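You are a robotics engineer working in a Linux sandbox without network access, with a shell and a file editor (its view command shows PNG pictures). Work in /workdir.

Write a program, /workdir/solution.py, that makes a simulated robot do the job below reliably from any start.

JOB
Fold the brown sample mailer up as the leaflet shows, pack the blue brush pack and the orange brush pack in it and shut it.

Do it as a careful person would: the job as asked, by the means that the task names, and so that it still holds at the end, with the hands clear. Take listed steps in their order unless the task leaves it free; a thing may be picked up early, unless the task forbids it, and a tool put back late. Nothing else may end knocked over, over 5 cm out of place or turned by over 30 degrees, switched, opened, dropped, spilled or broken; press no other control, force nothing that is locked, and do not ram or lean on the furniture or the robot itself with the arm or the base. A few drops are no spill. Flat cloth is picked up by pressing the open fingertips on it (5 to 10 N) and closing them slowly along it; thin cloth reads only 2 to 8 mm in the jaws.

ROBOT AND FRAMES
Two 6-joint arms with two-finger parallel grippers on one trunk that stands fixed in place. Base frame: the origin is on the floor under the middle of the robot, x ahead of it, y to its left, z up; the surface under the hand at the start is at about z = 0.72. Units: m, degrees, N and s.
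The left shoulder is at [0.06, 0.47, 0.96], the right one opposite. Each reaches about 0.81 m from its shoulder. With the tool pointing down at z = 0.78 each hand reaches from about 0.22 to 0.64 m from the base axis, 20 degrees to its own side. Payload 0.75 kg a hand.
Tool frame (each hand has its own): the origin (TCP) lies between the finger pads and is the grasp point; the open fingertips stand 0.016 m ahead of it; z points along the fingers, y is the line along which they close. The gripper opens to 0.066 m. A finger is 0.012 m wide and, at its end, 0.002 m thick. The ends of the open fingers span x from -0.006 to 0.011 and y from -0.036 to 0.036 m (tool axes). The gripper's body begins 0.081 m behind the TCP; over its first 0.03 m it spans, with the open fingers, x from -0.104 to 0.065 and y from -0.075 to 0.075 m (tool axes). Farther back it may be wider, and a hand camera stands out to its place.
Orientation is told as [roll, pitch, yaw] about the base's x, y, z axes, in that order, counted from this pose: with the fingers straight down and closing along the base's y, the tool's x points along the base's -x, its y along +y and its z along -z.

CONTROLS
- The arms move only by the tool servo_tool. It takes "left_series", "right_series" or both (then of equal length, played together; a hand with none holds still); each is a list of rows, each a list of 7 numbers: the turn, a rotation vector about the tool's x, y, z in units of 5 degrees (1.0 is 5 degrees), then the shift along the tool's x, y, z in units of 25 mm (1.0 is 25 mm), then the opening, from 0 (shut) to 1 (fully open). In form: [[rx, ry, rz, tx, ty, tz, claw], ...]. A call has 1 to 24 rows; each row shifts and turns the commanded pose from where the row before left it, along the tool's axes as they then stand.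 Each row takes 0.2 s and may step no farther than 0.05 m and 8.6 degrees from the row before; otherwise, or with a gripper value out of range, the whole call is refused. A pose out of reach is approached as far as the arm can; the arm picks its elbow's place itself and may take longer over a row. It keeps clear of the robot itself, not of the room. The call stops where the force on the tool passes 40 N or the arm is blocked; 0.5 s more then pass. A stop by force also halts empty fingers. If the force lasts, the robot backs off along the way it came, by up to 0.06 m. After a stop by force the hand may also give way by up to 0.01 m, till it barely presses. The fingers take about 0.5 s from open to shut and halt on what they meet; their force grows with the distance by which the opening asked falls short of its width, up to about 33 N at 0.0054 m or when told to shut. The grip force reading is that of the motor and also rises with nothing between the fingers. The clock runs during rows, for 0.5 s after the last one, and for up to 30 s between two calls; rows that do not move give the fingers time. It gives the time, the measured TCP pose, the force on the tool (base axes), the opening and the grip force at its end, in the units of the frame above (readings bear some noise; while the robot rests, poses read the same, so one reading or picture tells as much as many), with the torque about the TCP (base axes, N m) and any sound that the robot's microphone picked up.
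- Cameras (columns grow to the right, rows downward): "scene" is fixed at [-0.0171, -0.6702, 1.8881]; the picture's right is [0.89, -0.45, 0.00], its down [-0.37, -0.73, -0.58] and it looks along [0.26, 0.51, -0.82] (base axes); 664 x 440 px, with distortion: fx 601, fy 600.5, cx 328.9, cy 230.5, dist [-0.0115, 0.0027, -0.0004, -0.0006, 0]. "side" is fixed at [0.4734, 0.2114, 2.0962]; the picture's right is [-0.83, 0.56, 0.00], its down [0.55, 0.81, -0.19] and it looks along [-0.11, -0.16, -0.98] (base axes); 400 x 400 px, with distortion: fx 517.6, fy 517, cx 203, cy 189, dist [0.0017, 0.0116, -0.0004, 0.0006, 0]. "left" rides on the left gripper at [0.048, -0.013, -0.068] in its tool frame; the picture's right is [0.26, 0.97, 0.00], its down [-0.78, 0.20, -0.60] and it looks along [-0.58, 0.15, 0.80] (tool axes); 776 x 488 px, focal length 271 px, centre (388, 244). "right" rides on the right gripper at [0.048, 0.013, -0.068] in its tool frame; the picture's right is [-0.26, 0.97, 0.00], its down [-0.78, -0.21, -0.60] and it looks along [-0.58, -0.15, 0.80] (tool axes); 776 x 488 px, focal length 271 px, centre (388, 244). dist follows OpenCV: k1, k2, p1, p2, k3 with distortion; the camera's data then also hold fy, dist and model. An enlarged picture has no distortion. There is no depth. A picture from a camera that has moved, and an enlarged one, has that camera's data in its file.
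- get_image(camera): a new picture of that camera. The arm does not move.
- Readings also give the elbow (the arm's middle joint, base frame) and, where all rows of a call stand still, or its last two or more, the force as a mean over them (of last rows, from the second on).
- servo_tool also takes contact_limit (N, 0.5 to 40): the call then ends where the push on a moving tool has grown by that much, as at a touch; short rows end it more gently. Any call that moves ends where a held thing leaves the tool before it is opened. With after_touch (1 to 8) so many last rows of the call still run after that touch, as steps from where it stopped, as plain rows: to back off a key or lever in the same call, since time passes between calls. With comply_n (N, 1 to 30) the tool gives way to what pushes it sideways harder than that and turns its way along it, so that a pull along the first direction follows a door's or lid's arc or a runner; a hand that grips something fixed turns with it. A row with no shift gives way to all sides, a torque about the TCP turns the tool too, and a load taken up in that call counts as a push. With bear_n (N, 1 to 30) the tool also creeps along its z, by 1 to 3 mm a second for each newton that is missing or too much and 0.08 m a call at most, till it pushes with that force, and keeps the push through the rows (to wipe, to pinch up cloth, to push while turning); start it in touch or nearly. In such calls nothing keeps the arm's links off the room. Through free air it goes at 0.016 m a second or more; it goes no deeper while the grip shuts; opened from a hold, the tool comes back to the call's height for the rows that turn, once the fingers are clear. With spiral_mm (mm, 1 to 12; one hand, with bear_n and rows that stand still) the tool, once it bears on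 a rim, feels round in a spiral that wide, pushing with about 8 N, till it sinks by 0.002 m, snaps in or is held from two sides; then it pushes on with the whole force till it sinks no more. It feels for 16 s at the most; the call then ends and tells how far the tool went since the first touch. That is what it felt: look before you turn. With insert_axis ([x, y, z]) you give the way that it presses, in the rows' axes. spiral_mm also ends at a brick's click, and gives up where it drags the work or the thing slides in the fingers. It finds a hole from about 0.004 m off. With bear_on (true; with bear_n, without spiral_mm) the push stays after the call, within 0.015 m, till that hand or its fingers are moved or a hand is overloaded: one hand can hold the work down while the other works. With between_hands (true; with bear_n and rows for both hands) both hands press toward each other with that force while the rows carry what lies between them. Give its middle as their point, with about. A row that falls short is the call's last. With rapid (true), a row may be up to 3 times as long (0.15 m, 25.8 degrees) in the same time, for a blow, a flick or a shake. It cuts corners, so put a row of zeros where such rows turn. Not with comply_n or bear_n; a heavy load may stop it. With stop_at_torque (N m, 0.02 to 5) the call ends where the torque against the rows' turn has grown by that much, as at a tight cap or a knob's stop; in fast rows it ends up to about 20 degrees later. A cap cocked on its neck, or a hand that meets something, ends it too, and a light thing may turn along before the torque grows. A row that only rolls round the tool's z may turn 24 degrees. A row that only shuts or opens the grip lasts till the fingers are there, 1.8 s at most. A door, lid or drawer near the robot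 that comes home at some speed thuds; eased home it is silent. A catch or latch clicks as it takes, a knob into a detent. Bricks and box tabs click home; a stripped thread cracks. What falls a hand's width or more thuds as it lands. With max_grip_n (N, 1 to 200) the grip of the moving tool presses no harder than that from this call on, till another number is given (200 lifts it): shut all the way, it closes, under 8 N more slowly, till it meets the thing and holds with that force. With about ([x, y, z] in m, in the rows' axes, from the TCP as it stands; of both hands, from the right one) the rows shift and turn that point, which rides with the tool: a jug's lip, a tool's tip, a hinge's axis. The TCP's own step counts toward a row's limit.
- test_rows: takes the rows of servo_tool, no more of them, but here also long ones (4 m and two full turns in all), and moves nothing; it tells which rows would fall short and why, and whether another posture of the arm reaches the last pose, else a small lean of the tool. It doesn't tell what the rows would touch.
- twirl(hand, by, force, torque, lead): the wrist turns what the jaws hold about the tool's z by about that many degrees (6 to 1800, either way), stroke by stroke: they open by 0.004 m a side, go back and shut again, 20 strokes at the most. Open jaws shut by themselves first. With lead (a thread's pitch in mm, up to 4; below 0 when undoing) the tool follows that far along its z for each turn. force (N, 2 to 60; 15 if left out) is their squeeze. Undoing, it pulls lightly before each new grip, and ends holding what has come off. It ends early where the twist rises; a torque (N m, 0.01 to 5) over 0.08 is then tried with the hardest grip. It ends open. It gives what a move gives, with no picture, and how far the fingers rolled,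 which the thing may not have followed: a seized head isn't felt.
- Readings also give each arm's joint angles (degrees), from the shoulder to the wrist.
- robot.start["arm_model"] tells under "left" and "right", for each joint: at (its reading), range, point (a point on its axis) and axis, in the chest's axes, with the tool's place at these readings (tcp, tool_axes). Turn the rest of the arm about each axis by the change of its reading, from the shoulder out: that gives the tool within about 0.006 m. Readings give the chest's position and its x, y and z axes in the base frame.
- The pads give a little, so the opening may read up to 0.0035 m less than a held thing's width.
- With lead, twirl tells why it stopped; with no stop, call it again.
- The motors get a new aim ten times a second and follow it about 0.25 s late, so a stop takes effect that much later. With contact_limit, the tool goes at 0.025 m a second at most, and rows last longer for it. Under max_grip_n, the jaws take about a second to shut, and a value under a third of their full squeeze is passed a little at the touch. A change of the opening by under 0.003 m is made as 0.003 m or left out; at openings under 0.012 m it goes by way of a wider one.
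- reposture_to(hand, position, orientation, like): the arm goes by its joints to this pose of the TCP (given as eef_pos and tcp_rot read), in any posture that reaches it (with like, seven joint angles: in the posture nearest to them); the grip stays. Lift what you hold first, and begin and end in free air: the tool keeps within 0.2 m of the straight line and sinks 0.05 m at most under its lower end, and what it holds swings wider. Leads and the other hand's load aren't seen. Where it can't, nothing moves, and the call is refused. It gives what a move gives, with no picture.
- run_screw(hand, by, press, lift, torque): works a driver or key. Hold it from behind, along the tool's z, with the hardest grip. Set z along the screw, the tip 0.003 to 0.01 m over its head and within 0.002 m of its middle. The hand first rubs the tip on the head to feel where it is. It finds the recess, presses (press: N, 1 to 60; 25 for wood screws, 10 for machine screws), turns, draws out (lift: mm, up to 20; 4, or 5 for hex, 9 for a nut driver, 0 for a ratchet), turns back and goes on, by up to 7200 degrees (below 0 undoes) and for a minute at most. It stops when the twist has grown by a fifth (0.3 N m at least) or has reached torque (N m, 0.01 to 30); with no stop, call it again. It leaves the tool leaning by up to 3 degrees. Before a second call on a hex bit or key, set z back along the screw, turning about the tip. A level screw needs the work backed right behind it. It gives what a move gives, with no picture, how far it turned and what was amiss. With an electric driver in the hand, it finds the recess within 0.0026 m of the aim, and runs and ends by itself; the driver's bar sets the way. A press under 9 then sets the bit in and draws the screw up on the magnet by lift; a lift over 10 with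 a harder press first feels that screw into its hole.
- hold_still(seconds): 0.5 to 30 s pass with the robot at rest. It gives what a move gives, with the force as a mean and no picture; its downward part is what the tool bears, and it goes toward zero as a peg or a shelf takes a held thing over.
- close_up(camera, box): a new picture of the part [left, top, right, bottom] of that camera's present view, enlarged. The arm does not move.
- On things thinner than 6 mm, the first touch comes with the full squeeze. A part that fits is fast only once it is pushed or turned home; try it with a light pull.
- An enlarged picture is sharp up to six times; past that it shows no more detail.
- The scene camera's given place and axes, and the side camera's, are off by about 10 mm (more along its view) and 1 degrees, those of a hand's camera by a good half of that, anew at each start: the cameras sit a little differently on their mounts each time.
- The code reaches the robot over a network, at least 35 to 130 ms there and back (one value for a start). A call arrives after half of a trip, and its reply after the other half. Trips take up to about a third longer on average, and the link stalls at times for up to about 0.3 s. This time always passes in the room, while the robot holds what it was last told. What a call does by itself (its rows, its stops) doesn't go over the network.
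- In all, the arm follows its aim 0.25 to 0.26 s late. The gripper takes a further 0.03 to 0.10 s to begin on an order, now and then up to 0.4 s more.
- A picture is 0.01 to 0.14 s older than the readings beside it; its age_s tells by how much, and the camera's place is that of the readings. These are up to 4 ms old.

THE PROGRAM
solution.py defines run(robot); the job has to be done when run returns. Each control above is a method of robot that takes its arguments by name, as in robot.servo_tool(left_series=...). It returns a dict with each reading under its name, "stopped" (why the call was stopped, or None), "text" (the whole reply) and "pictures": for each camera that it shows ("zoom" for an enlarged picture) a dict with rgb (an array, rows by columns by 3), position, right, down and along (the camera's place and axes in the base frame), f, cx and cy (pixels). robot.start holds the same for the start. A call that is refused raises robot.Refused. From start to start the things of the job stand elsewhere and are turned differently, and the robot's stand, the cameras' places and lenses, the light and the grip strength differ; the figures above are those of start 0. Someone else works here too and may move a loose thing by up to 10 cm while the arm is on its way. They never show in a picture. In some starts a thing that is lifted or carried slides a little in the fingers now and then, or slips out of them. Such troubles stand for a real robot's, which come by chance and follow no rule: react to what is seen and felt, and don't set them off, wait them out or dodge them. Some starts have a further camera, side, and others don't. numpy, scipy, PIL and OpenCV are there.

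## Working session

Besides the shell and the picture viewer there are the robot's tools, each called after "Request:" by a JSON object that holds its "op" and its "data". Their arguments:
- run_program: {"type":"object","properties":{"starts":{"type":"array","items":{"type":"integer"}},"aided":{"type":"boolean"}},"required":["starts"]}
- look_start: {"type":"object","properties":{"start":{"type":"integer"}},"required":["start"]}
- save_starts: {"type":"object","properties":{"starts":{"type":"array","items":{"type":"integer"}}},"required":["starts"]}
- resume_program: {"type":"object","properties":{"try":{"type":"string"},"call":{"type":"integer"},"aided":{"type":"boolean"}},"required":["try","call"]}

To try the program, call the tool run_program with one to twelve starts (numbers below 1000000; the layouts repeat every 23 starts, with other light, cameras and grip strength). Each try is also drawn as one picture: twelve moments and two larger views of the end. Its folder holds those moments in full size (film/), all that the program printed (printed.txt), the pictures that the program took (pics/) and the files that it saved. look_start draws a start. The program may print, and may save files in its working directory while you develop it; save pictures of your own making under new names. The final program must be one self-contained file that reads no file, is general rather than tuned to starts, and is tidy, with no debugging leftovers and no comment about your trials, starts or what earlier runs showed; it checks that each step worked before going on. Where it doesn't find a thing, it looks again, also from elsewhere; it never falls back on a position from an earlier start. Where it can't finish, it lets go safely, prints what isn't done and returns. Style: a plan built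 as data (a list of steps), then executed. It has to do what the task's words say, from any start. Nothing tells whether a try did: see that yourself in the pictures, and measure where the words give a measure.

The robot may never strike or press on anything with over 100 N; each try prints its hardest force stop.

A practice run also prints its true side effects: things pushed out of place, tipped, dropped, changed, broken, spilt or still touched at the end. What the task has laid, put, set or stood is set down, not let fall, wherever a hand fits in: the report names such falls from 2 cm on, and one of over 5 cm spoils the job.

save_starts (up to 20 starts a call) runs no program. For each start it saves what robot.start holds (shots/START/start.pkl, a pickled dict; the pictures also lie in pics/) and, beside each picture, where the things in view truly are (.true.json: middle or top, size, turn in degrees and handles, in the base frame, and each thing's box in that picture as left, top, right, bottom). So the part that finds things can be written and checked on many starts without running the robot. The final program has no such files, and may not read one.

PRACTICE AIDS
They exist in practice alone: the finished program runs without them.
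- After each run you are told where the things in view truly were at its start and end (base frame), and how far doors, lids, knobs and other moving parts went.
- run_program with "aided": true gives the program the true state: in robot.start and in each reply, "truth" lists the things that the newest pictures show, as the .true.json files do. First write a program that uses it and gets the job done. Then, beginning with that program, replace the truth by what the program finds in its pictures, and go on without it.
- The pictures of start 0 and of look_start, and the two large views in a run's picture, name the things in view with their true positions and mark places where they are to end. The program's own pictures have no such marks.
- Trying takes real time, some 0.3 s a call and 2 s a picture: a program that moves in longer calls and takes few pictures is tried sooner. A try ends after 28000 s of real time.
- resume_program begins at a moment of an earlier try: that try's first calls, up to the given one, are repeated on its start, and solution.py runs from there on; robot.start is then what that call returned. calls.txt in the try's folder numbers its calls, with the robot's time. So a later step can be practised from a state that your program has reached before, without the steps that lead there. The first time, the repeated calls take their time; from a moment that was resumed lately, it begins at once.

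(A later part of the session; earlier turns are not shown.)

```bash
cd /workdir; ls runs | tail -3; for d in runs/04[12]*; do echo $d; grep -v steer $d/printed.txt | cut -c1-170 | head -60; done
```

```text
040_start12
041_start12
041_start5
runs/041_start12
== 0 survey 0.0 0
== 1 drag 2.9 5
dragged [ 0.35   0.15  -8.001] l[  1 122   4] F[-7 -2 11] w0 r[   6 -216    1] F[3 2 1] w0  |m [19 -7] 17 t0 
== 2 front_wall 23.2 17
pressed [ 3.  -1.   3.6] [-58.   -0.9   0.7] l[-79  -1   2] F[ 2 -5 14] w61  |m [0 0] 0 t0 
bite [ 0.9 -0.5  3.7] [-54.    0.2   1. ] l[-78   0   2] F[ 2 -1 11] w55  |m [-2  1] 0 t0 
rolled [-19.5   5.4  13.9] [-19.5   5.4  13.9] l[-71   5  14] F[-1  2  2] w0 front=8 |m [-7  5] 0 t0 
let go l[-56   6  49] F[-1  0 -2] w66  |m [-7  5] 0 t0 
Traceback (most recent call last):
  File "solution.py", line 568, in run
    st=STEPS[i]; print('==',i,st[0].__name__,*st[1:],b.last['clock'],r.n); st[0](b,*st[1:])
                                                                           ~~~~~^^^^^^^^^^^
  File "solution.py", line 468, in front_wall
    lever(b,h,'front',(-51.5,0),(-1,0),53.5); b.move(step=0.02,ang=6,**{h:[b.tip((-87,Y,55),(-0.1,0,1),(0,1,0),66)]}); b.look(); assert b.ang['front']>12; hold(b,14,right
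                                                                                                                                        ^^^^^^^^^^^^^^^^^
AssertionError

fail l[-80  39  57] F[ 2 -4 -2] w66 r[ -66 -192   74] F[ 2  0 -1] w0  |m [0 0] 0 t0 
runs/041_start5
== 0 survey 0.0 0
== 1 drag 2.7 5
dragged [  0.33    0.19  -28.002] l[  8 120   4] F[-4 -2  8] w0 r[  32 -134    3] F[  4 -10  10] w0  |m [ 6 -8] 6 t0 
== 2 front_wall 21.9 18
pressed [ 2.9 -0.3  4.4] [-57.2  -0.3   1.8] l[-79   0   3] F[-1  0 13] w60  |m [ 1 -1] 0 t0 
bite [ 1.9 -0.5  4.2] [-55.9  -1.1   1.8] l[-78  -1   3] F[ 2  0 11] w58  |m [ 0 -1] 0 t0 
rolled [-18.9   2.   18.2] [-18.9   2.   18.2] l[-70   2  18] F[-2  0  2] w0  |m [-8  0] 0 t0 
let go l[-53   6  52] F[ 0  0 -2] w66  |m [-8  0] 0 t0 
Traceback (most recent call last):
  File "solution.py", line 568, in run
    st=STEPS[i]; print('==',i,st[0].__name__,*st[1:],b.last['clock'],r.n); st[0](b,*st[1:])
                                                                           ~~~~~^^^^^^^^^^^
  File "solution.py", line 468, in front_wall
    lever(b,h,'front',(-51.5,0),(-1,0),53.5); b.move(step=0.02,ang=6,**{h:[b.tip((-87,Y,55),(-0.1,0,1),(0,1,0),66)]}); b.look(); assert b.ang['front']>12; hold(b,14,right
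                                                                                                                                        ^^^^^^^^^^^^^^^^^
AssertionError

fail l[-77  46  56] F[ 3  0 -1] w66 r[  12 -120   77] F[ 0  1 -1] w0  |m [0 0] 0 t0 
```

```bash
cd /workdir/runs; for d in 02[6-9]* 03[0-7]*; do echo "## $d: $(grep -o "b.press(tries=1,\*\*{h:([^)]*)}); st('pressed'); b.jaws(h,[^)]*)" $d/solution.py | tail -1)"; grep -E "^(pressed|bite|roll|let go|==)" $d/printed.txt | cut -c1-150 | head -8; done; cat ../dev/x1.py
```

```text
## 026_start12: 
## 027_start12: 
## 028_start12: 
## 029_start12: 
## 030_start12: 
== survey 0.0
== drag 2.8
## 031_start12: 
== survey 0.0
== drag 2.8
pressed l[ 26 195   5] F[ 1 -3  5] w0 r[  26 -195    4] F[ 6  2 13] w0  |m [-1 -1] 0 t0 
== wall back 20.9
bite l[ 84 118   5] F[1 5 1] w34  |m [2 0] 0 t0 
let go l[81 81 55] F[ 1 -1 -2] w66  |m [2 0] 0 t0 
roll 30 l[85 98 34] F[ 3 -6 -3] w2 back=27 bearL=36 |m [-2  0] 1 t0 
roll 60 l[ 70 100  47] F[ 1 -7  7] w2 back=56 bearL=20 |m [-2  0] 1 t0 
## 032_start12: 
== 0 survey 0.0 0
== 1 drag 2.8 2
== 2 front_wall 23.2 12
bite l[-87  42   4] F[-11   7  16] w64  |m [-1 -2] 0 t0 
let go l[-55  43  55] F[ 0  0 -1] w66  |m [-1 -2] -1 t0 
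== 3 back_wall 88.4 38
bite l[ 79 107   4] F[-5  7  7] w58  |m [0 1] 0 t0 
let go l[81 83 49] F[ 1  0 -1] w66 bearL=34 |m [2 1] 0 t0 
## 033_start12: 
== 2 front_wall 23.2 12
bite l[-86  43   5] F[-4  1 -1] w53  |m [ 0 -2] -1 t0 
let go l[-56  42  55] F[ 0  1 -1] w66  |m [ 1 -2] -2 t0 
== 3 back_wall 86.5 38
bite l[ 81 109   7] F[0 3 0] w50 bearL=1 |m [3 0] -1 t0 
let go l[80 83 45] F[ 0  0 -2] w66  |m [4 0] -1 t0 
roll l[ 41 106  46] F[ 2  0 -4] w0  |m [0 0] 0 t0 
## 034_start12: 
== 2 exp 23.2 12
## 035_start12: 
== 2 front_wall 23.2 12
bite [-60.6   0.2   1.5] l[-88  42   4] F[-5  2 -1] w50  |m [ 0 -2] -1 t0 
let go l[-56  42  56] F[ 1 -1 -1] w66  |m [ 1 -2] -2 t0 
bite [-60.6   1.    1.6] l[-87  43   4] F[-4  1 -1] w50  |m [1 0] 0 t0 
let go l[-57  43  56] F[ 0  1 -3] w66  |m [2 0] -1 t0 
bite [-61.8   1.4   1.6] l[-86  43   4] F[-4  3 -1] w54  |m [0 0] 0 t0 
let go l[-57  43  54] F[ 0  0 -2] w66  |m [1 0] 0 t0 
bite [-60.5   1.1   1.5] l[-87  43   4] F[-3 -2 -2] w50  |m [0 0] -1 t0 
## 036_start12: b.press(tries=1,**{h:(0,0,-force)}); st('pressed'); b.jaws(h,0,squeeze)
== 2 exp 23.2 12
pressed [ 0.6 -1.3  3.9] [ 0.9 64.4  1.2] l[-17 195   3] F[ 1  0 21] w66  |m [0 0] 0 t0 
bite [0.4 0.6 3.9] [ 0.4 61.7  1.4] l[-18 194   3] F[ 1 -1 15] w61  |m [0 2] 0 t0 
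rolled [0.6 0.3 4.5] [ 0.7 52.3 34.5] l[-17 189  20] F[ 0  1 14] w60 topL=3 innerL=30 |m [0 2] 0 t0 
let go l[-18 176  81] F[-1  1 -1] w66 topL=-0 innerL=9 |m [0 0] 0 t0 
pressed [ 1.3 -2.3  4.1] [ 1.3 50.6  2. ] l[ 81 114   3] F[ 4  0 19] w53  |m [0 1] 0 t0 
bite [ 1.2 -1.1  4.2] [ 1.1 45.9  2.2] l[ 81 112   3] F[ 3 -2 15] w47  |m [0 1] 0 t0 
rolled [ 1.1 -0.3  5.2] [ 0.9 33.6 33.5] l[ 81 107  19] F[ 1  0 12] w44 bearL=42 |m [0 1] 0 t0 
## 037_start12: b.press(tries=1,**{h:(0,0,-12)}); st('pressed'); b.jaws(h,0,7)
== 2 front_wall 23.2 12
pressed [-4.9 -0.2  3.5] [-65.8  -0.3   0.9] l[-87  48   2] F[ 0  0 21] w61  |m [-1 -2] 0 t0 
bite [-6.   0.1  3.6] [-62.8  -0.    0.9] l[-86  48   2] F[ 2  0 16] w57  |m [-1 -2] 0 t0 
rolled [-18.8   3.   14.6] [-29.1   3.   26.2] l[-75  51  20] F[-2  2  1] w16 front=4 |m [-2 -3] 0 t0 
let go l[-58  49  62] F[ 0  1 -1] w66  |m [-2 -3] 0 t0 
== 3 back_wall 93.0 41
pressed [0.4 6.1 4.1] [ 0.4 52.   1.7] l[ 80 119   3] F[ 1  1 17] w46  |m [2 1] 0 t0 
bite [-0.5  7.   4. ] [-0.8 45.6  1.6] l[ 79 116   3] F[ 3 -4 15] w39  |m [1 1] 0 t0 
def lever(b,h,hinge,out,length,mount,top=40,flip=False,squeeze=8,force=14):
    """stand one fingertip on a hinge, squeeze the panel's free edge with the other and roll the hand"""
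    hinge,out=np.array([*hinge,0.]),np.array([*out,0.]); wide=min(66,length+5)
    at=lambda a,w,r=0,z=0:b.tip(hinge+out*r+UPWARD*(2.7+2*sin(max(a,0))+z),UPWARD*cos(a)-out*sin(a),mount,w,-out)
    def st(tag): b.note('%s %s %s'%(tag,(b.finger(h,-out)-hinge).round(1),(b.finger(h,out)-hinge).round(1)),h)
    r=length+3-wide
    approach(b,rise=50,flip=flip,**{h:at(-2.2,wide,r,4)}); b.settle(h); b.move(step=0.002,**{h:[at(-2.2,wide,r,-0.5)]}); st('low')
    b.press(tries=1,**{h:(0,0,-force)}); st('pressed'); b.jaws(h,0,squeeze); st('bite')
    b.move(step=0.004,ang=2,**{h:[at(a,length+1,-1)[:2]+(0,) for a in np.linspace(0,top,5)[1:]]}); st('rolled')
    b.arm[h].bear=np.zeros(3); b.jaws(h,66); leave(b,h,back=25,rise=40); b.note('let go',h)
def exp(b):
    lever(b,'left',(-18,163),(0,1),61.8,(1,0,0),30); b.look()
    lever(b,'left',(80,90),(0,1),48,(1,0,0)); b.look()
    lever(b,'left',(-51.5,42),(-1,0),62.4,(0,1,0)); b.look()
STEPS[2]=(exp,)
```

```bash
cd /workdir; ls; ls dev; wc -l dev/*.py; ls runs | tail -20
```

```text
dev
pics
runs
shots
show.py
solution.py
start0
CAL.pkl
all.sh
cal.pkl
cals.py
clr.py
drv.py
e1.py
e10.py
e11.py
e12.py
e13.py
e2.py
e20.py
e3.py
e4.py
e5.py
e6.py
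e7.py
e8.py
e9.py
flatfit.py
g.py
geo.py
go.py
kin.py
last.sh
lay.json
lay.py
lay2.py
lay3.py
lib0.py
lib1.py
mk.sh
model.py
mont.py
motion.py
plan.py
rect.py
rect2.py
region.py
rem.py
sim.py
steps.py
t.py
t2.py
t3.py
t4.py
t5.py
t6.py
top.py
true_poses.npy
x1.py
x2.py
     1 dev/cals.py
    37 dev/clr.py
    21 dev/drv.py
    17 dev/e1.py
    22 dev/e10.py
    15 dev/e11.py
    29 dev/e12.py
    30 dev/e13.py
    19 dev/e2.py
     8 dev/e20.py
    13 dev/e3.py
    14 dev/e4.py
     6 dev/e5.py
    29 dev/e6.py
    18 dev/e7.py
    16 dev/e8.py
    23 dev/e9.py
    42 dev/flatfit.py
    17 dev/g.py
    33 dev/geo.py
     7 dev/go.py
    25 dev/kin.py
    22 dev/lay.py
    22 dev/lay2.py
    28 dev/lay3.py
    53 dev/lib0.py
    30 dev/lib1.py
    66 dev/model.py
    12 dev/mont.py
   147 dev/motion.py
    71 dev/plan.py
    20 dev/rect.py
    48 dev/rect2.py
    29 dev/region.py
    24 dev/rem.py
   177 dev/sim.py
   178 dev/steps.py
    21 dev/t.py
    20 dev/t2.py
    21 dev/t3.py
    16 dev/t4.py
    12 dev/t5.py
    11 dev/t6.py
    10 dev/top.py
    15 dev/x1.py
     6 dev/x2.py
  1501 total
023_start12
024_start12
025_start12
026_start12
027_start12
028_start12
029_start12
030_start12
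031_start12
032_start12
033_start12
034_start12
035_start12
036_start12
037_start12
038_start12
039_start12
040_start12
041_start12
041_start5
```

```bash
cd /workdir/dev; cat lib0.py kin.py model.py
```

```text
import numpy as np, json, pickle, cv2
from scipy.spatial.transform import Rotation as Rot
from PIL import Image
np.set_printoptions(precision=4,suppress=True,linewidth=160)
R0=np.diag([-1.,1.,-1.])
def rpy2R(r): return Rot.from_euler('xyz',r,degrees=True).as_matrix()@R0
def R2rpy(R): return Rot.from_matrix(R@R0).as_euler('xyz',degrees=True)
def rv(R): return Rot.from_matrix(R).as_rotvec()
def ex(v): return Rot.from_rotvec(v).as_matrix()
def unit(v): v=np.asarray(v,float); return v/np.linalg.norm(v)
def odd(r):
    for l in r['text'].split('\n'):
        if not l.startswith(('left_','right_','clock','chest','left joints allow','right joints allow')) and 'of its own' not in l: print('  !',l)
class Bot:
    def __init__(s,robot):
        s.r=robot; s.last=robot.start; s.cmd={}; s.claw={}
        for h in ('left','right'):
            s.cmd[h]=s.pose(h); s.claw[h]=min(1,s.last[h+'_grip_width']/0.066)
    def pose(s,h): return np.array(s.last[h+'_eef_pos']),rpy2R(s.last[h+'_tcp_rot'])
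    def rows(s,h,wps,step=0.03,ang=7):
        p,R=s.cmd[h]; c=s.claw[h]; out=[]
        for w in wps:
            p1=p if w[0] is None else np.array(w[0],float); R1=R if w[1] is None else w[1]; c1=c if len(w)<3 or w[2] is None else w[2]
            d=rv(R.T@R1); n=int(max(1,np.ceil(np.linalg.norm(p1-p)/step),np.ceil(np.degrees(np.linalg.norm(d))/ang)))
            dp=(p1-p)/n
            for i in range(n):
                out.append(list(np.degrees(d/n)/5)+list(R.T@dp/0.025)+[c1]); R=R@ex(d/n); p=p+dp
            c=c1
        s.cmd[h]=(p,R); s.claw[h]=c
        return out
    def go(s,left=None,right=None,step=0.03,ang=7,**kw):
        ser={h:s.rows(h,w,step,ang) for h,w in (('left',left),('right',right)) if w}
        n=max(len(v) for v in ser.values())
        for h,v in ser.items(): v+= [[0]*6+[v[-1][6]]]*(n-len(v))
        for i in range(0,n,24):
            s.last=s.r.servo_tool(**{h+'_series':[[float(x) for x in r] for r in v[i:i+24]] for h,v in ser.items()},**kw)
            odd(s.last)
            if 'out of reach' in s.last['text']: raise RuntimeError('short')
            if s.last['stopped']: break
        return s.last
    def err(s,h):
        p,R=s.pose(h); pc,Rc=s.cmd[h]
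        return 'err mm %s deg %s F %s'%(np.round((p-pc)*1000,1),np.round(np.degrees(rv(R@Rc.T)),1),s.last[h+'_wrist_force'])
def proj(pic,P):
    d=np.asarray(P)-pic['position']; z=d@pic['along']
    return np.stack([pic['cx']+pic['f']*(d@pic['right'])/z,pic['cy']+pic['f']*(d@pic['down'])/z],-1)
def zoom_at(robot,cam,P,half):
    pic=robot.start['pictures'][cam]; u=proj(pic,P); h,w=pic['rgb'].shape[:2]
    r=half*pic['f']/((P-pic['position'])@pic['along']); ry=r*h/w
    cx=np.clip(u[0],r,w-r); cy=np.clip(u[1],ry,h-ry)
    return robot.close_up(camera=cam,box=[int(cx-r),int(cy-ry),int(cx+r),int(cy+ry)])
def frame(z,y):
    z=unit(z); y=unit(y-z*(np.dot(y,z))); return np.stack([np.cross(y,z),y,z],1)
UP,FORE,HAND=np.hypot(.3,.06),.3,.1997
BEND=np.degrees(np.arctan2(.06,.3))
def ik(h,p,R,flip=False):
    """joint angles (6) as read, for the wrist-down posture; None if out of reach"""
    sg=1 if h=='left' else -1
    w=np.asarray(p)-HAND*R[:,2]-[.06,.47*sg,.96]
    az=np.arctan2(w[1],w[0]); r=np.hypot(w[0],w[1]); d=np.hypot(r,w[2])
    c=(d*d-UP*UP-FORE*FORE)/(2*UP*FORE)
    if abs(c)>1: return None
    e=np.arccos(c); a=np.arctan2(r,w[2])-np.arctan2(FORE*np.sin(e),UP+FORE*np.cos(e))
    F=ex([0,0,az])@ex([0,a+e,0])   # z along the forearm
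    Q=F.T@R
    q6=np.arccos(np.clip(Q[2,2],-1,1)); q5=np.arctan2(Q[1,2],Q[0,2]); q7=np.arctan2(Q[2,1],-Q[2,0])
    if flip: q5,q6,q7=q5-np.sign(q5)*np.pi,-q6,q7-np.sign(q7)*np.pi
    return np.array([-sg*np.degrees(az),np.degrees(a)-BEND,np.degrees(e)+BEND,-sg*np.degrees(q5),np.degrees(q6),-np.degrees(q7)*sg])
def fk(h,q,full=False):
    sg=1 if h=='left' else -1; a=np.radians(q); p=np.array([.06,.47*sg,.96]); R=np.eye(3); J=[]
    for ax,ang,off in (((0,0,-sg),a[0],(0,0,0)),((0,1,0),a[1],(.06,0,.3)),((0,1,0),a[2],(0,0,.3)),((0,0,-sg),a[3],(0,0,0)),((0,1,0),a[4],(0,0,HAND)),((0,0,-sg),a[5],(0,0,0))):
        J.append((p,R@ax)); R=R@ex(np.array(ax)*ang); p=p+R@off
    return (p,R,J) if full else (p,R)
def gravity(h,q):
    """torque of gravity about each joint"""
    p,R,J=fk(h,q,True); sh,el,wr=J[1][0],J[2][0],J[4][0]
    mass=[(0.79,sh+(el-sh)*0.68,1),(0.32,el+(wr-el)*0.35,2),(0.41,el+(wr-el)*0.84,3),(0.115,wr+R[:,2]*0.047,4),(0.6,p+R@[-0.012,0,-0.095],5)]
    return np.array([sum(m*np.cross(c-o,[0,0,-9.81])@ax for m,c,k in mass if k>=j) for j,(o,ax) in enumerate(J)])
from scipy.ndimage import map_coordinates, gaussian_filter1d
THICK=0.0027
def _mirror(half): return half+[(x,-y) for x,y in half[::-1]]
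def _panels():
    """name -> (parent, hinge point, hinge axis, outline); mm, on the flat blank"""
    P={'floor':(None,(0,0),(0,1),_mirror([(-51.5,93.3),(51.5,93.3)])),
       'front':('floor',(-51.5,0),(0,1),_mirror([(-51.5,90),(-113.9,90),(-113.9,11.5),(-108,10),(-103.5,4.5)])),
       'back':('floor',(51.5,0),(0,-1),_mirror([(51.5,90),(114.5,90)])),
       'lid':('back',(114.5,0),(0,-1),_mirror([(114.5,82),(214.1,82)])),
       'tuck':('lid',(214.1,0),(0,-1),_mirror([(214.1,78.6),(251,78.6),(259,77),(265.5,72.5),(270.3,66),(272,58)]))}
    for n,s in (('L',1),('R',-1)):
        def add(name,parent,y,pts): P[name+n]=(parent,(0,s*y),(s,0),[(a,s*b) for a,b in pts])
        ear=[(54.8,90),(54.8,134),(58.8,138),(96.5,138),(111,113),(112.6,90)]
        add('fear','front',90,[(-a,b) for a,b in ear]); add('bear','back',90,ear)
        add('wing','lid',82,[(117.5,82),(118.5,91),(122,101),(128,111),(136,119.5),(147,128.5),(160,137),(189.3,137),(209,82)])
        add('outer','floor',93.3,[(-52.9,93.3),(52.9,93.3),(52.9,156.3),(-52.9,156.3)])
        add('top','outer'+n,156.3,[(-48.8,156.3),(48.8,156.3),(48.6,163),(-48.6,163)])
        add('inner','top'+n,163,[(-48.6,163),(48.6,163),(46,224.8),(10,224.8),(8.5,227.8),(-8.5,227.8),(-10,224.8),(-46,224.8)])
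    return P
PANELS=_panels(); NAMES=list(PANELS); HINGES=NAMES[1:]
def rot(axis,a):
    x,y,z=axis; K=np.array([[0,-z,y],[z,0,-x],[-y,x,0.]]); return np.eye(3)+np.sin(a)*K+(1-np.cos(a))*K@K
def panel_frames(ang):
    """rotation and shift that take each panel's flat points (mid plane z=0) to the mailer's frame"""
    Rs,ts={},{}
    for n,(par,h,ax,_) in PANELS.items():
        if par is None: Rs[n],ts[n]=np.eye(3),np.array([0,0,THICK/2]); continue
        r=rot((*ax,0),np.radians(ang.get(n,0))); h=np.array([*h,0])/1000
        Rs[n]=Rs[par]@r; ts[n]=ts[par]+Rs[par]@(h-r@h)
    return np.array([Rs[n] for n in NAMES]),np.array([ts[n] for n in NAMES])
def _samples(step=5.):
    S=[]; masks=np.zeros((len(NAMES),420,480),np.uint8)
    for i,n in enumerate(NAMES):
        poly=np.array(PANELS[n][3],float)
        cv2.fillPoly(masks[i],[np.round((poly[:,::-1]+[240,130])*16).astype(np.int32)],1,shift=4)
        sgn=np.sign(np.sum(poly[:,0]*np.roll(poly[:,1],-1)-poly[:,1]*np.roll(poly[:,0],-1)))
        loops=[(poly,sgn)]
        if n=='floor': loops+=[(np.array([(-10.9,s*87.7-2.1),(10.9,s*87.7-2.1),(10.9,s*87.7+2.1),(-10.9,s*87.7+2.1)]),-1) for s in (1,-1)]
        for pl,sg in loops:
            for a,b in zip(pl,np.roll(pl,-1,0)):
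                L=np.linalg.norm(b-a); d=(b-a)/L; k=max(1,int(round(L/step)))
                for u in (np.arange(k)+.5)/k:
                    p=a+u*(b-a); hinge=-1
                    for j,m in enumerate(NAMES):
                        par,h,ax,o=PANELS[m]
                        if par and (m==n or par==n) and abs(d@ax)>.999 and abs((p-h)@[ax[1],ax[0]])<.2 and sg==sgn and pl is poly:
                            along=np.array(o)@ax
                            if along.min()<p@ax<along.max(): hinge=j
                    S.append((i,*p,*d,sg*d[1],-sg*d[0],hinge))
    S=np.array(S); z=np.zeros((len(S),1))
    return S[:,0].astype(int),np.hstack([S[:,1:3]/1000,z]),np.hstack([S[:,3:5],z]),np.hstack([S[:,5:7],z]),S[:,7].astype(int),masks
S_PANEL,S_POINT,S_DIR,S_OUT,S_HINGE,MASKS=_samples()
def hidden(P,eye,Rs,ts,own,slack=0.002):
    """which points are hidden from the eye by a panel"""
    out=np.zeros(len(P),bool); far=np.linalg.norm(P-eye,axis=1)
    for i in range(len(NAMES)):
        e=(eye-ts[i])@Rs[i]; q=(P-ts[i])@Rs[i]
        with np.errstate(all='ignore'): u=e[2]/(e[2]-q[:,2])
        ok=(u>0)&((1-u)*far>slack)&(own!=i)
        h=np.round((e+np.where(ok,u,0)[:,None]*(q-e))[:,:2]*1000+[130,240]).astype(int)
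        ok&=(h>=0).all(1)&(h<[420,480]).all(1)
        out[ok]|=MASKS[i,h[ok,0],h[ok,1]]>0
    return out
def brownness(rgb):
    g=cv2.GaussianBlur(rgb.astype(np.float32),(0,0),0.7)
    return g
```

```bash
cd /workdir/dev; cat motion.py plan.py
```

```text
import re
SAG=np.array([0,0.2,0.13,0.3,0.3,0]); PLAY=np.array([0.19,0.45,0.1,0.22,0.27,0.22]); PLAY_LOAD=np.array([0,0.1,0.1,0,0,0])
KP=np.array([2.7,4.8,4.5,1.5,2.8,0.5])
MOUNT={'left':(np.array([0.0475,-0.0126,-0.0687]),ex([-0.5440,-0.4179,1.2643])),'right':(np.array([0.0475,0.0126,-0.0674]),ex([-0.4483,-0.5819,1.7593]))}
LOW,HIGH=np.array([-170,-100,25,-171,-101,-171]),np.array([170,67,170,170,123,171])
HANDS=('left','right'); SIDE={'left':1,'right':-1}; OTHER={'left':'right','right':'left'}; TABLE=0.72
OFFLINE=False
class Short(Exception): pass
def load(h,q,F):
    p,R,J=fk(h,q,True); p=p+R[:,2]*0.016
    return np.array([np.cross(ax,p-o)@F for o,ax in J])
def attitude(body,mount):
    z=-unit(body); x=-unit(mount-z*np.dot(mount,z)); return np.stack([x,np.cross(z,x),z],1)
class Arm:
    def __init__(s,h): s.h=h; s.cal=np.zeros(12); s.side=np.zeros(6); s.offset=np.array([0,0.15,-0.1,0,0,0]); s.bear=np.zeros(3)
    def read(s,r):
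        h=s.h; s.rp,s.rR=np.array(r[h+'_eef_pos']),rpy2R(r[h+'_tcp_rot']); s.flip=r[h+'_joint angles'][5]<0; s.q=ik(h,s.rp,s.rR,s.flip)
        s.width=r[h+'_grip_width']*1000; s.force=np.array(r[h+'_wrist_force']); s.torque=np.array(r[h+'_wrist_torque']); s.grip=r[h+'_gripper_force']
    @property
    def pose(s): return fk(s.h,s.q+s.cal[:6])
    def camera(s):
        p,R=s.pose; return R@ex(s.cal[6:9])@MOUNT[s.h][1],p+R@(MOUNT[s.h][0]+s.cal[9:12])
    def joints(s,p,R):
        q=ik(s.h,p,R,s.flip)
        if q is None: raise Short('%s out of reach'%s.h)
        q=q-s.cal[:6]
        if abs(q[4])<8 or (q<LOW).any() or (q>HIGH).any(): raise Short('%s joint limit %s'%(s.h,q.round()))
        return q
    def order(s,q):
        g=gravity(s.h,q); return q-SAG*g-s.offset+(PLAY+PLAY_LOAD*abs(g))*s.side+load(s.h,q,s.bear)/KP
class Rig:
    def __init__(s,robot):
        s.r=robot; s.arm={h:Arm(h) for h in HANDS}; s.T={}; s.n=0; s.take(robot.start)
        for a in s.arm.values(): a.claw=min(66,a.width); a.goal=a.pose; a.qg=a.q.copy(); a.cmd=(a.rp,a.rR); a.qc=a.q.copy()
    def take(s,r):
        s.last=r
        for a in s.arm.values(): a.read(r)
        s.upd(r); odd(r)
    def sync(s,h,p,R,flip=False):
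        a=s.arm[h]; a.flip=flip; q=a.joints(p,R); a.side=np.zeros(6); a.bear=np.zeros(3); s.aim(h,a.order(q)); a.goal=(p,R); a.qg=q
    def aim(s,h,q):
        a=s.arm[h]; p,R=fk(h,q); s.take(s.r.reposture_to(hand=h,position=p.tolist(),orientation=R2rpy(R).tolist(),like=[*q[:2],0,*q[2:]])); a.cmd=p,R; a.qc=q
    def send(s,orders,rest=2,resume=True,**kw):
        """orders: hand -> list of (joint order, opening), all of one length"""
        hands=list(orders); steps=list(zip(*orders.values())); steps+=steps[-1:]*rest; slipped=False
        while steps:
            ser={h:[] for h in hands}; owner=[]; cmd={h:s.arm[h].cmd for h in hands}
            for i,step in enumerate(steps):
                ends={h:fk(h,q) for h,(q,_) in zip(hands,step)}
                n=int(1+max(max(np.linalg.norm(p-cmd[h][0])/0.046,np.linalg.norm(rv(cmd[h][1].T@R))/0.143) for h,(p,R) in ends.items()))
                if len(owner)+n>24: break
                for h,(q,c) in zip(hands,step):
                    (p,R),(p1,R1)=cmd[h],ends[h]; turn=rv(R.T@R1)/n
                    for k in range(n):
                        ser[h].append(np.round([*np.degrees(turn)/5,*R.T@(p1-p)/n/0.025,np.clip(c/66,0,1)],7).tolist()); R=R@ex(turn)
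                cmd=ends; owner+=[i]*n
            before={h:(a.rp,a.rR) for h,a in s.arm.items() if h not in hands}
            s.take(s.r.servo_tool(**{h+'_series':v for h,v in ser.items()},**kw)); why=s.last['stopped']; done=owner[-1]
            if why:
                row=re.search(r'row (\d+)',why); done=owner[min(int(row[1]),len(owner))-1] if row else done
            for h,(q,c) in zip(hands,steps[done]): a=s.arm[h]; a.cmd=cmd[h]; a.claw=c; a.qc=q
            if why and 'held thing left' in why:
                slipped=True; steps=steps[done:]*resume
                for h,pose in before.items(): a=s.arm[h]; a.cmd=pose; s.send({h:[(a.qc,a.claw)]},rest=0)
                for h in hands: s.aim(h,s.arm[h].qc)
            elif why or 'out of reach' in s.last['text']: raise Short(why)
            else: steps=steps[done+1:]
        return slipped
    def move(s,step=0.01,ang=4,joint=False,free=False,soft=0.1,kw={},**paths):
        tracks={h:[] for h in paths}; at={h:(*s.arm[h].goal,s.arm[h].claw,s.arm[h].qg) for h in paths}
        for i in range(max(map(len,paths.values()))):
            to={h:w[min(i,len(w)-1)] for h,w in paths.items()}; to={h:(*w,s.arm[h].joints(*w[:2])) for h,w in to.items()}
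            n=int(1+max(max(np.linalg.norm(p1-p)/step,np.degrees(np.linalg.norm(rv(R.T@R1)))/ang,abs(c1-c)/2000/step,abs(q1-q).max()/(ang if joint else 10)) for (p,R,c,q),(p1,R1,c1,q1) in zip(at.values(),to.values())))
            for h in paths:
                (p,R,c,q),(p1,R1,c1,q1)=at[h],to[h]; d=rv(R.T@R1)
                tracks[h]+=[(q+(q1-q)*u if joint else s.arm[h].joints(p+(p1-p)*u,R@ex(d*u)),c+(c1-c)*u) for u in np.arange(1,n+1)/n]
            at=to
        orders={h:[] for h in paths}
        for h in paths:
            a=s.arm[h]; was=a.qg if a.bear.any() else a.q; a.goal=at[h][:2]; a.qg=at[h][3]
            for q,c in tracks[h]:
                a.side=np.clip(a.side+(q-was)/soft,-1,1); was=q; orders[h].append((a.order(q),c))
        s.send(orders,**kw)
        if free:
            for h in paths: a=s.arm[h]; a.offset+=0.3*np.clip(a.q-a.qg,-0.4,0.4)*(abs(a.side)>0.99)
    def here(s,h,shift=(0,0,0),back=0,width=None):
        a=s.arm[h]; p,R=a.goal; return p+(s.M@shift-R[:,2]*back)/1000,R,a.claw if width is None else width
    def settle(s,*hands,tol=0.001,tries=4):
        for _ in range(tries):
            todo={h:[s.here(h)] for h in hands if np.linalg.norm(s.arm[h].pose[0]-s.arm[h].goal[0])>tol}
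            if not todo: break
            s.move(free=True,**todo)
    def press(s,tries=5,**forces):
        """lean on what the fingertips meet, with about this force (base axes)"""
        for _ in range(tries):
            orders={}; was={h:s.arm[h].pose[0] for h in forces}
            for h,F in forces.items():
                a=s.arm[h]; a.bear=np.array(F,float); a.side=np.clip(load(h,a.q,a.bear)/0.4,-1,1); orders[h]=[(a.order(a.q),a.claw)]
            s.send(orders)
            for h in list(forces):
                a=s.arm[h]; a.goal=a.pose; a.qg=a.q.copy()
                if (a.pose[0]-was[h])@unit(forces[h])<0.0006: del forces[h]
            if not forces: break
    def ease(s,h,bear,width,rows=6,share=0.5,**kw):
        """gently take the weight off fingertips that stand on something"""
        a=s.arm[h]; a.goal=a.pose; a.qg=a.q.copy(); a.bear=np.array(bear,float); a.side=share*np.clip(load(h,a.q,UPWARD*5)/0.4,-1,1); dq=a.order(a.q)-a.qc
        s.send({h:[(a.qc+dq*k/rows,width) for k in range(1,rows+1)]},**kw)
    def finger(s,h,way):
        """where the tip of the finger on that side is (mm, mailer frame)"""
        a=s.arm[h]; p,R=a.pose; return (p+R@[0.004,np.sign(R[:,1]@s.M@way)*a.width/2000,0.016]-s.c)@s.M*1000
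    def jaws(s,h,width,force=200): a=s.arm[h]; s.send({h:[(a.qc,width)]},max_grip_n=force)
    def wait(s,t): s.take(s.r.hold_still(seconds=t))
    def tip(s,P,body,mount,width=0,finger=None):
        R=s.M@attitude(body,np.array(mount,float)); side=0 if finger is None else np.sign(R[:,1]@s.M@finger)
        return s.c+(s.M@P-R@[4,side*width/2,16])/1000,R,width
    def on(s,panel,angles,P,body,mount,width=0,finger=None):
        Rs,ts=panel_frames(angles); R,t=Rs[NAMES.index(panel)],ts[NAMES.index(panel)]
        return s.tip(R@P+t*1000,R@body,R@mount,width,None if finger is None else R@finger)
    # ---- development aids
    def upd(s,r):
        for t in r.get('truth') or []: s.T[t['name'].replace('brown sample mailer','').strip()]=t
    def look(s):
        m=s.T['']; s.M=ex([0,0,np.radians(m['yaw']+90)]); s.c=np.array(m['centre'][:2]+[TABLE])
        s.ang={k:s.T[v]['now'] if v in s.T else 0 for k,v in LONG.items()}
    def tipnow(s,h):
        a=s.arm[h]; p,R=a.pose; return ((p+R@np.array([0.004,0,0.016])-s.c)@s.M*1000).round(0).astype(int)
    def st(s,h): a=s.arm[h]; return '%s%s F%s w%.0f'%(h[0],s.tipnow(h),(a.force@s.M).round(0).astype(int),a.width)
    def angles(s):
        m=s.T['']; A={k:s.T[v]['now'] for k,v in LONG.items() if v in s.T}; old=getattr(s,'told',{}); ch={k:v for k,v in A.items() if abs(v-old.get(k,0))>0.9}; s.told={**old,**ch}
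        return ' '.join('%s=%.0f'%kv for kv in ch.items())+' |m %s %.0f t%d'%(((np.array(m['centre'])-s.c)@s.M*1000).round().astype(int)[:2],(m['yaw']+90-np.degrees(rv(s.M)[2])+180)%360-180,m['tilt'])
    def note(s,tag,*hands,**view):
        print(tag,*[s.st(h) for h in hands],s.angles(),s.r.report() if OFFLINE else '')
        if view and OFFLINE: s.r.view(tag,**view)
    def shot(s,tag,cam='scene',half=0.2,at=(0,0,60)):
        if OFFLINE: return
        if cam in('scene','side'):
            s.r.start['pictures']=s.r.start.get('pictures') or {}
            if cam not in s.r.start['pictures']: s.r.start['pictures'][cam]=s.r.get_image(camera=cam)['pictures'][cam]
            r=zoom_at(s.r,cam,s.c+s.M@at/1000,half)
        else: r=s.r.get_image(camera=cam)
        s.upd(r); pic=r['pictures'].get('zoom') or r['pictures'][cam]; s.n+=1
        Image.fromarray(pic['rgb']).save('v%02d_%s_%s.png'%(s.n,tag,cam))
        pickle.dump(dict(pic={k:v for k,v in pic.items() if k!='rgb'},T=s.T,cam=cam,q={h:a.q for h,a in s.arm.items()},cal={h:a.cal for h,a in s.arm.items()},w={h:a.width for h,a in s.arm.items()},c=s.c,M=s.M),open('v%02d_%s_%s.pkl'%(s.n,tag,cam),'wb'))
LONG={'front':'front wall','back':'back wall','lid':'lid','tuck':'tuck flap'}
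for n,s in (('L','left'),('R','right')):
    for k,v in dict(fear='front ear',bear='back ear',wing='lid wing',outer='outer wall',top='wall top',inner='inner wall').items(): LONG[k+n]=s+' '+v
sin=lambda a:np.sin(np.radians(a)); cos=lambda a:np.cos(np.radians(a))
UPWARD=np.array([0,0,1.])
from scipy.ndimage import distance_transform_edt
from scipy.spatial import cKDTree
OUTSIDE=np.array([distance_transform_edt(m==0) for m in MASKS],np.float32)
def edges(*spans,step=14):
    G=np.stack(np.meshgrid(*[np.linspace(a,b,max(2,int((b-a)/step)+1)) for a,b in spans],indexing='ij'),-1); k=np.zeros(G.shape[:3],int)
    k[[0,-1]]+=1; k[:,[0,-1]]+=1; k[:,:,[0,-1]]+=1; return G[k>=2]
def hand_points(h,width=0):
    y=-13*SIDE[h]; P=[edges((-30,30),(-76,76),(-100,-70)),edges((-104,-30),(-24,24),(-135,-81)),edges((30,66),(y-14,y+14),(-95,-72)),edges((-30,30),(-40,40),(-280,-130),step=30)]
    for t in np.arange(78,21,-8):
        x0,x1,y=[np.interp(t,[0,20,56,66],v) for v in ((-1,-9,-24,-28),(9,16,30,34),(2,10.6,26,26))]; P.insert(0,[(x,s*(y+width/2),16-t) for x in (x0,4,x1) for s in (1,-1)])
    return np.vstack(P)
def clearance(P,angles,pushed=(),nearest=24,spare=5):
    """how far sets of points (mm, mailer frame) keep from the raised panels, and how deep they reach through the pushed one"""
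    Rs,ts=panel_frames(angles); d=P[...,2].copy(); through=np.zeros(len(P))
    for n,R,t,out in zip(NAMES,Rs,ts*1000,OUTSIDE):
        if R[2,2]>0.99 and t[2]<8 and n not in pushed: continue
        q=(P-t)@R; u=q[...,:2]+[130,240]; c=np.clip(u,0,[419,479]); beside=out[c[...,0].astype(int),c[...,1].astype(int)]+np.abs(u-c).sum(-1)
        if n in pushed: through=np.maximum(through,np.where((beside<2)&(q[...,2]<12),q[...,2]+2,0).max(1))
        else:
            d=np.minimum(d,np.hypot(beside,q[...,2])+np.where(np.arange(P.shape[1])<nearest,spare,0))
            depth=np.where(beside<1,q[...,2],0)[:,nearest:]; through=np.maximum(through,np.minimum(depth.max(1),-depth.min(1)))
    return d.min(-1),np.maximum(through,0)
def ikv(h,p,R,flip):
    sg=SIDE[h]; w=p-HAND*R[:,:,2]-[.06,.47*sg,.96]
    az=np.arctan2(w[:,1],w[:,0]); r=np.hypot(w[:,0],w[:,1]); c=(r*r+w[:,2]**2-UP*UP-FORE*FORE)/(2*UP*FORE); e=np.arccos(np.clip(c,-1,1)); a=np.arctan2(r,w[:,2])-np.arctan2(FORE*np.sin(e),UP+FORE*np.cos(e))
    Q=Rot.from_euler('ZY',np.stack([az,a+e],1)).as_matrix().transpose(0,2,1)@R
    q6=np.arccos(np.clip(Q[:,2,2],-1,1)); q5=np.arctan2(Q[:,1,2],Q[:,0,2]); q7=np.arctan2(Q[:,2,1],-Q[:,2,0])
    if flip: q5,q6,q7=q5-np.sign(q5)*np.pi,-q6,q7-np.sign(q7)*np.pi
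    return np.degrees(np.stack([-sg*az,a,e,-sg*q5,q6,-q7*sg],1))+[0,-BEND,BEND,0,0,0]
def room(b,h,p,R,flip):
    """joint angles for poses, and how many degrees they have to spare"""
    q=ikv(h,p,R,flip)-b.arm[h].cal[:6]; B=p[:,None]+BODY@R.transpose(0,2,1)
    return q,np.minimum.reduce([(q-LOW).min(1),(HIGH-q).min(1),abs(q[:,4])-12,300*np.maximum(B[...,0]-0.163,B[...,2]-0.838).min(1)])
def tilted(t,az): return ex(np.radians(t)*np.array([-sin(az),cos(az),0]))
ATTITUDES=np.array([tilted(t,az)@attitude(UPWARD,np.array([cos(r),sin(r),0])) for t in range(0,66,8) for az in np.linspace(0,360,int(30*sin(t))+1,endpoint=False) for r in range(0,360,20)])
def steer(b,h,stations,keep=400,rigid=False):
    """for each station (poses, opening, angles, pushed panel, dislike) pick the pose that keeps the hand clear and the joints free"""
    p,R=b.arm[OTHER[h]].goal; other=cKDTree(((p-b.c)*1000+hand_points(OTHER[h],b.arm[OTHER[h]].claw)@R.T)@b.M); plans=[]
    for flip in (False,True):
        trail=[]
        for p,R,width,angles,pushed,dislike in stations:
            q,spare=room(b,h,p,R,flip)
            if len(trail) in (0,len(stations)-1): spare=np.minimum(spare,room(b,h,p+UPWARD*0.07-R[:,:,2]*0.035,R,flip)[1])
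            i=np.nonzero(spare>0)[0]
            if not len(i): break
            P=((p[i,None]-b.c)*1000+hand_points(h,width)@R[i].transpose(0,2,1))@b.M; gap,through=clearance(P,{**b.ang,**angles},pushed)
            apart=other.query(P[:,::3],distance_upper_bound=60)[0].min(1)
            cost=(np.maximum(16-gap,0)/3)**2+(through/2)**2+(np.maximum(14-P[:,24:,2].min(1),0)/1.2)**2+(np.maximum(45-apart,0)/5)**2+(np.maximum(12-spare[i],0)/4)**2+(dislike+np.zeros(len(p)))[i]
            if trail:
                links=total[:,None]+(((last[:,None]-q[i][None]).astype(np.float32)/20)**2).sum(-1)+1e4*rigid*(trail[-1][0][:,None]!=i); came=links.argmin(0); cost=cost+links.min(0)
            else: came=i*0
            k=np.argsort(cost)[:keep]; total,last=cost[k],q[i[k]]; trail.append((i[k],came[k],gap[k]))
        else:
            j=0; way=[]; gaps=[]
            for (i,came,gap),st in zip(trail[::-1],stations[::-1]): way.insert(0,(st[0][i[j]],st[1][i[j]],st[2])); gaps.insert(0,int(gap[j])); j=came[j]
            plans.append((total[0]+3*(flip!=b.arm[h].flip),flip,way,gaps))
    if not plans: raise Short('no way for the %s hand'%h)
    cost,flip,way,gaps=min(plans,key=lambda x:x[0])
    print('   steer %.0f'%cost,flip,gaps,*['(%.0f,%.0f,%.0f)'%(np.degrees(np.arccos(-R[2,2])),np.degrees(np.arctan2(-R[1,2],-R[0,2])),np.degrees(np.arctan2(-R[1,0],-R[0,0]))) for R in [b.M.T@w[1] for w in way[::3]]])
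    return way,flip
def poke(b,P,angles,pushed,dislike=0):
    """a station for the shut fingertips at P, in any attitude"""
    R=b.M@ATTITUDES; return b.c+(b.M@P-R@[4,0,16])/1000,R,0,angles,pushed,dislike
def point(panel,angles,P):
    Rs,ts=panel_frames(angles); i=NAMES.index(panel); return Rs[i]@P+ts[i]*1000
def leaned(b,P,body,across,width,angles,pushed=(),most=40,dislike=0):
    """a station for the finger on the side 'across' at P; the hand may lean about the line along which it closes"""
    across=unit(across); leans=np.arange(-most,most+1,8); side=np.cross(body,across)
    ws=[b.tip(P,ex(across*np.radians(t))@body,ex(across*np.radians(t))@side*m,width,across) for t in leans for m in (1,-1)]
    return np.array([w[0] for w in ws]),np.array([w[1] for w in ws]),width,angles,pushed,np.repeat((leans/25)**2,2)+dislike
```

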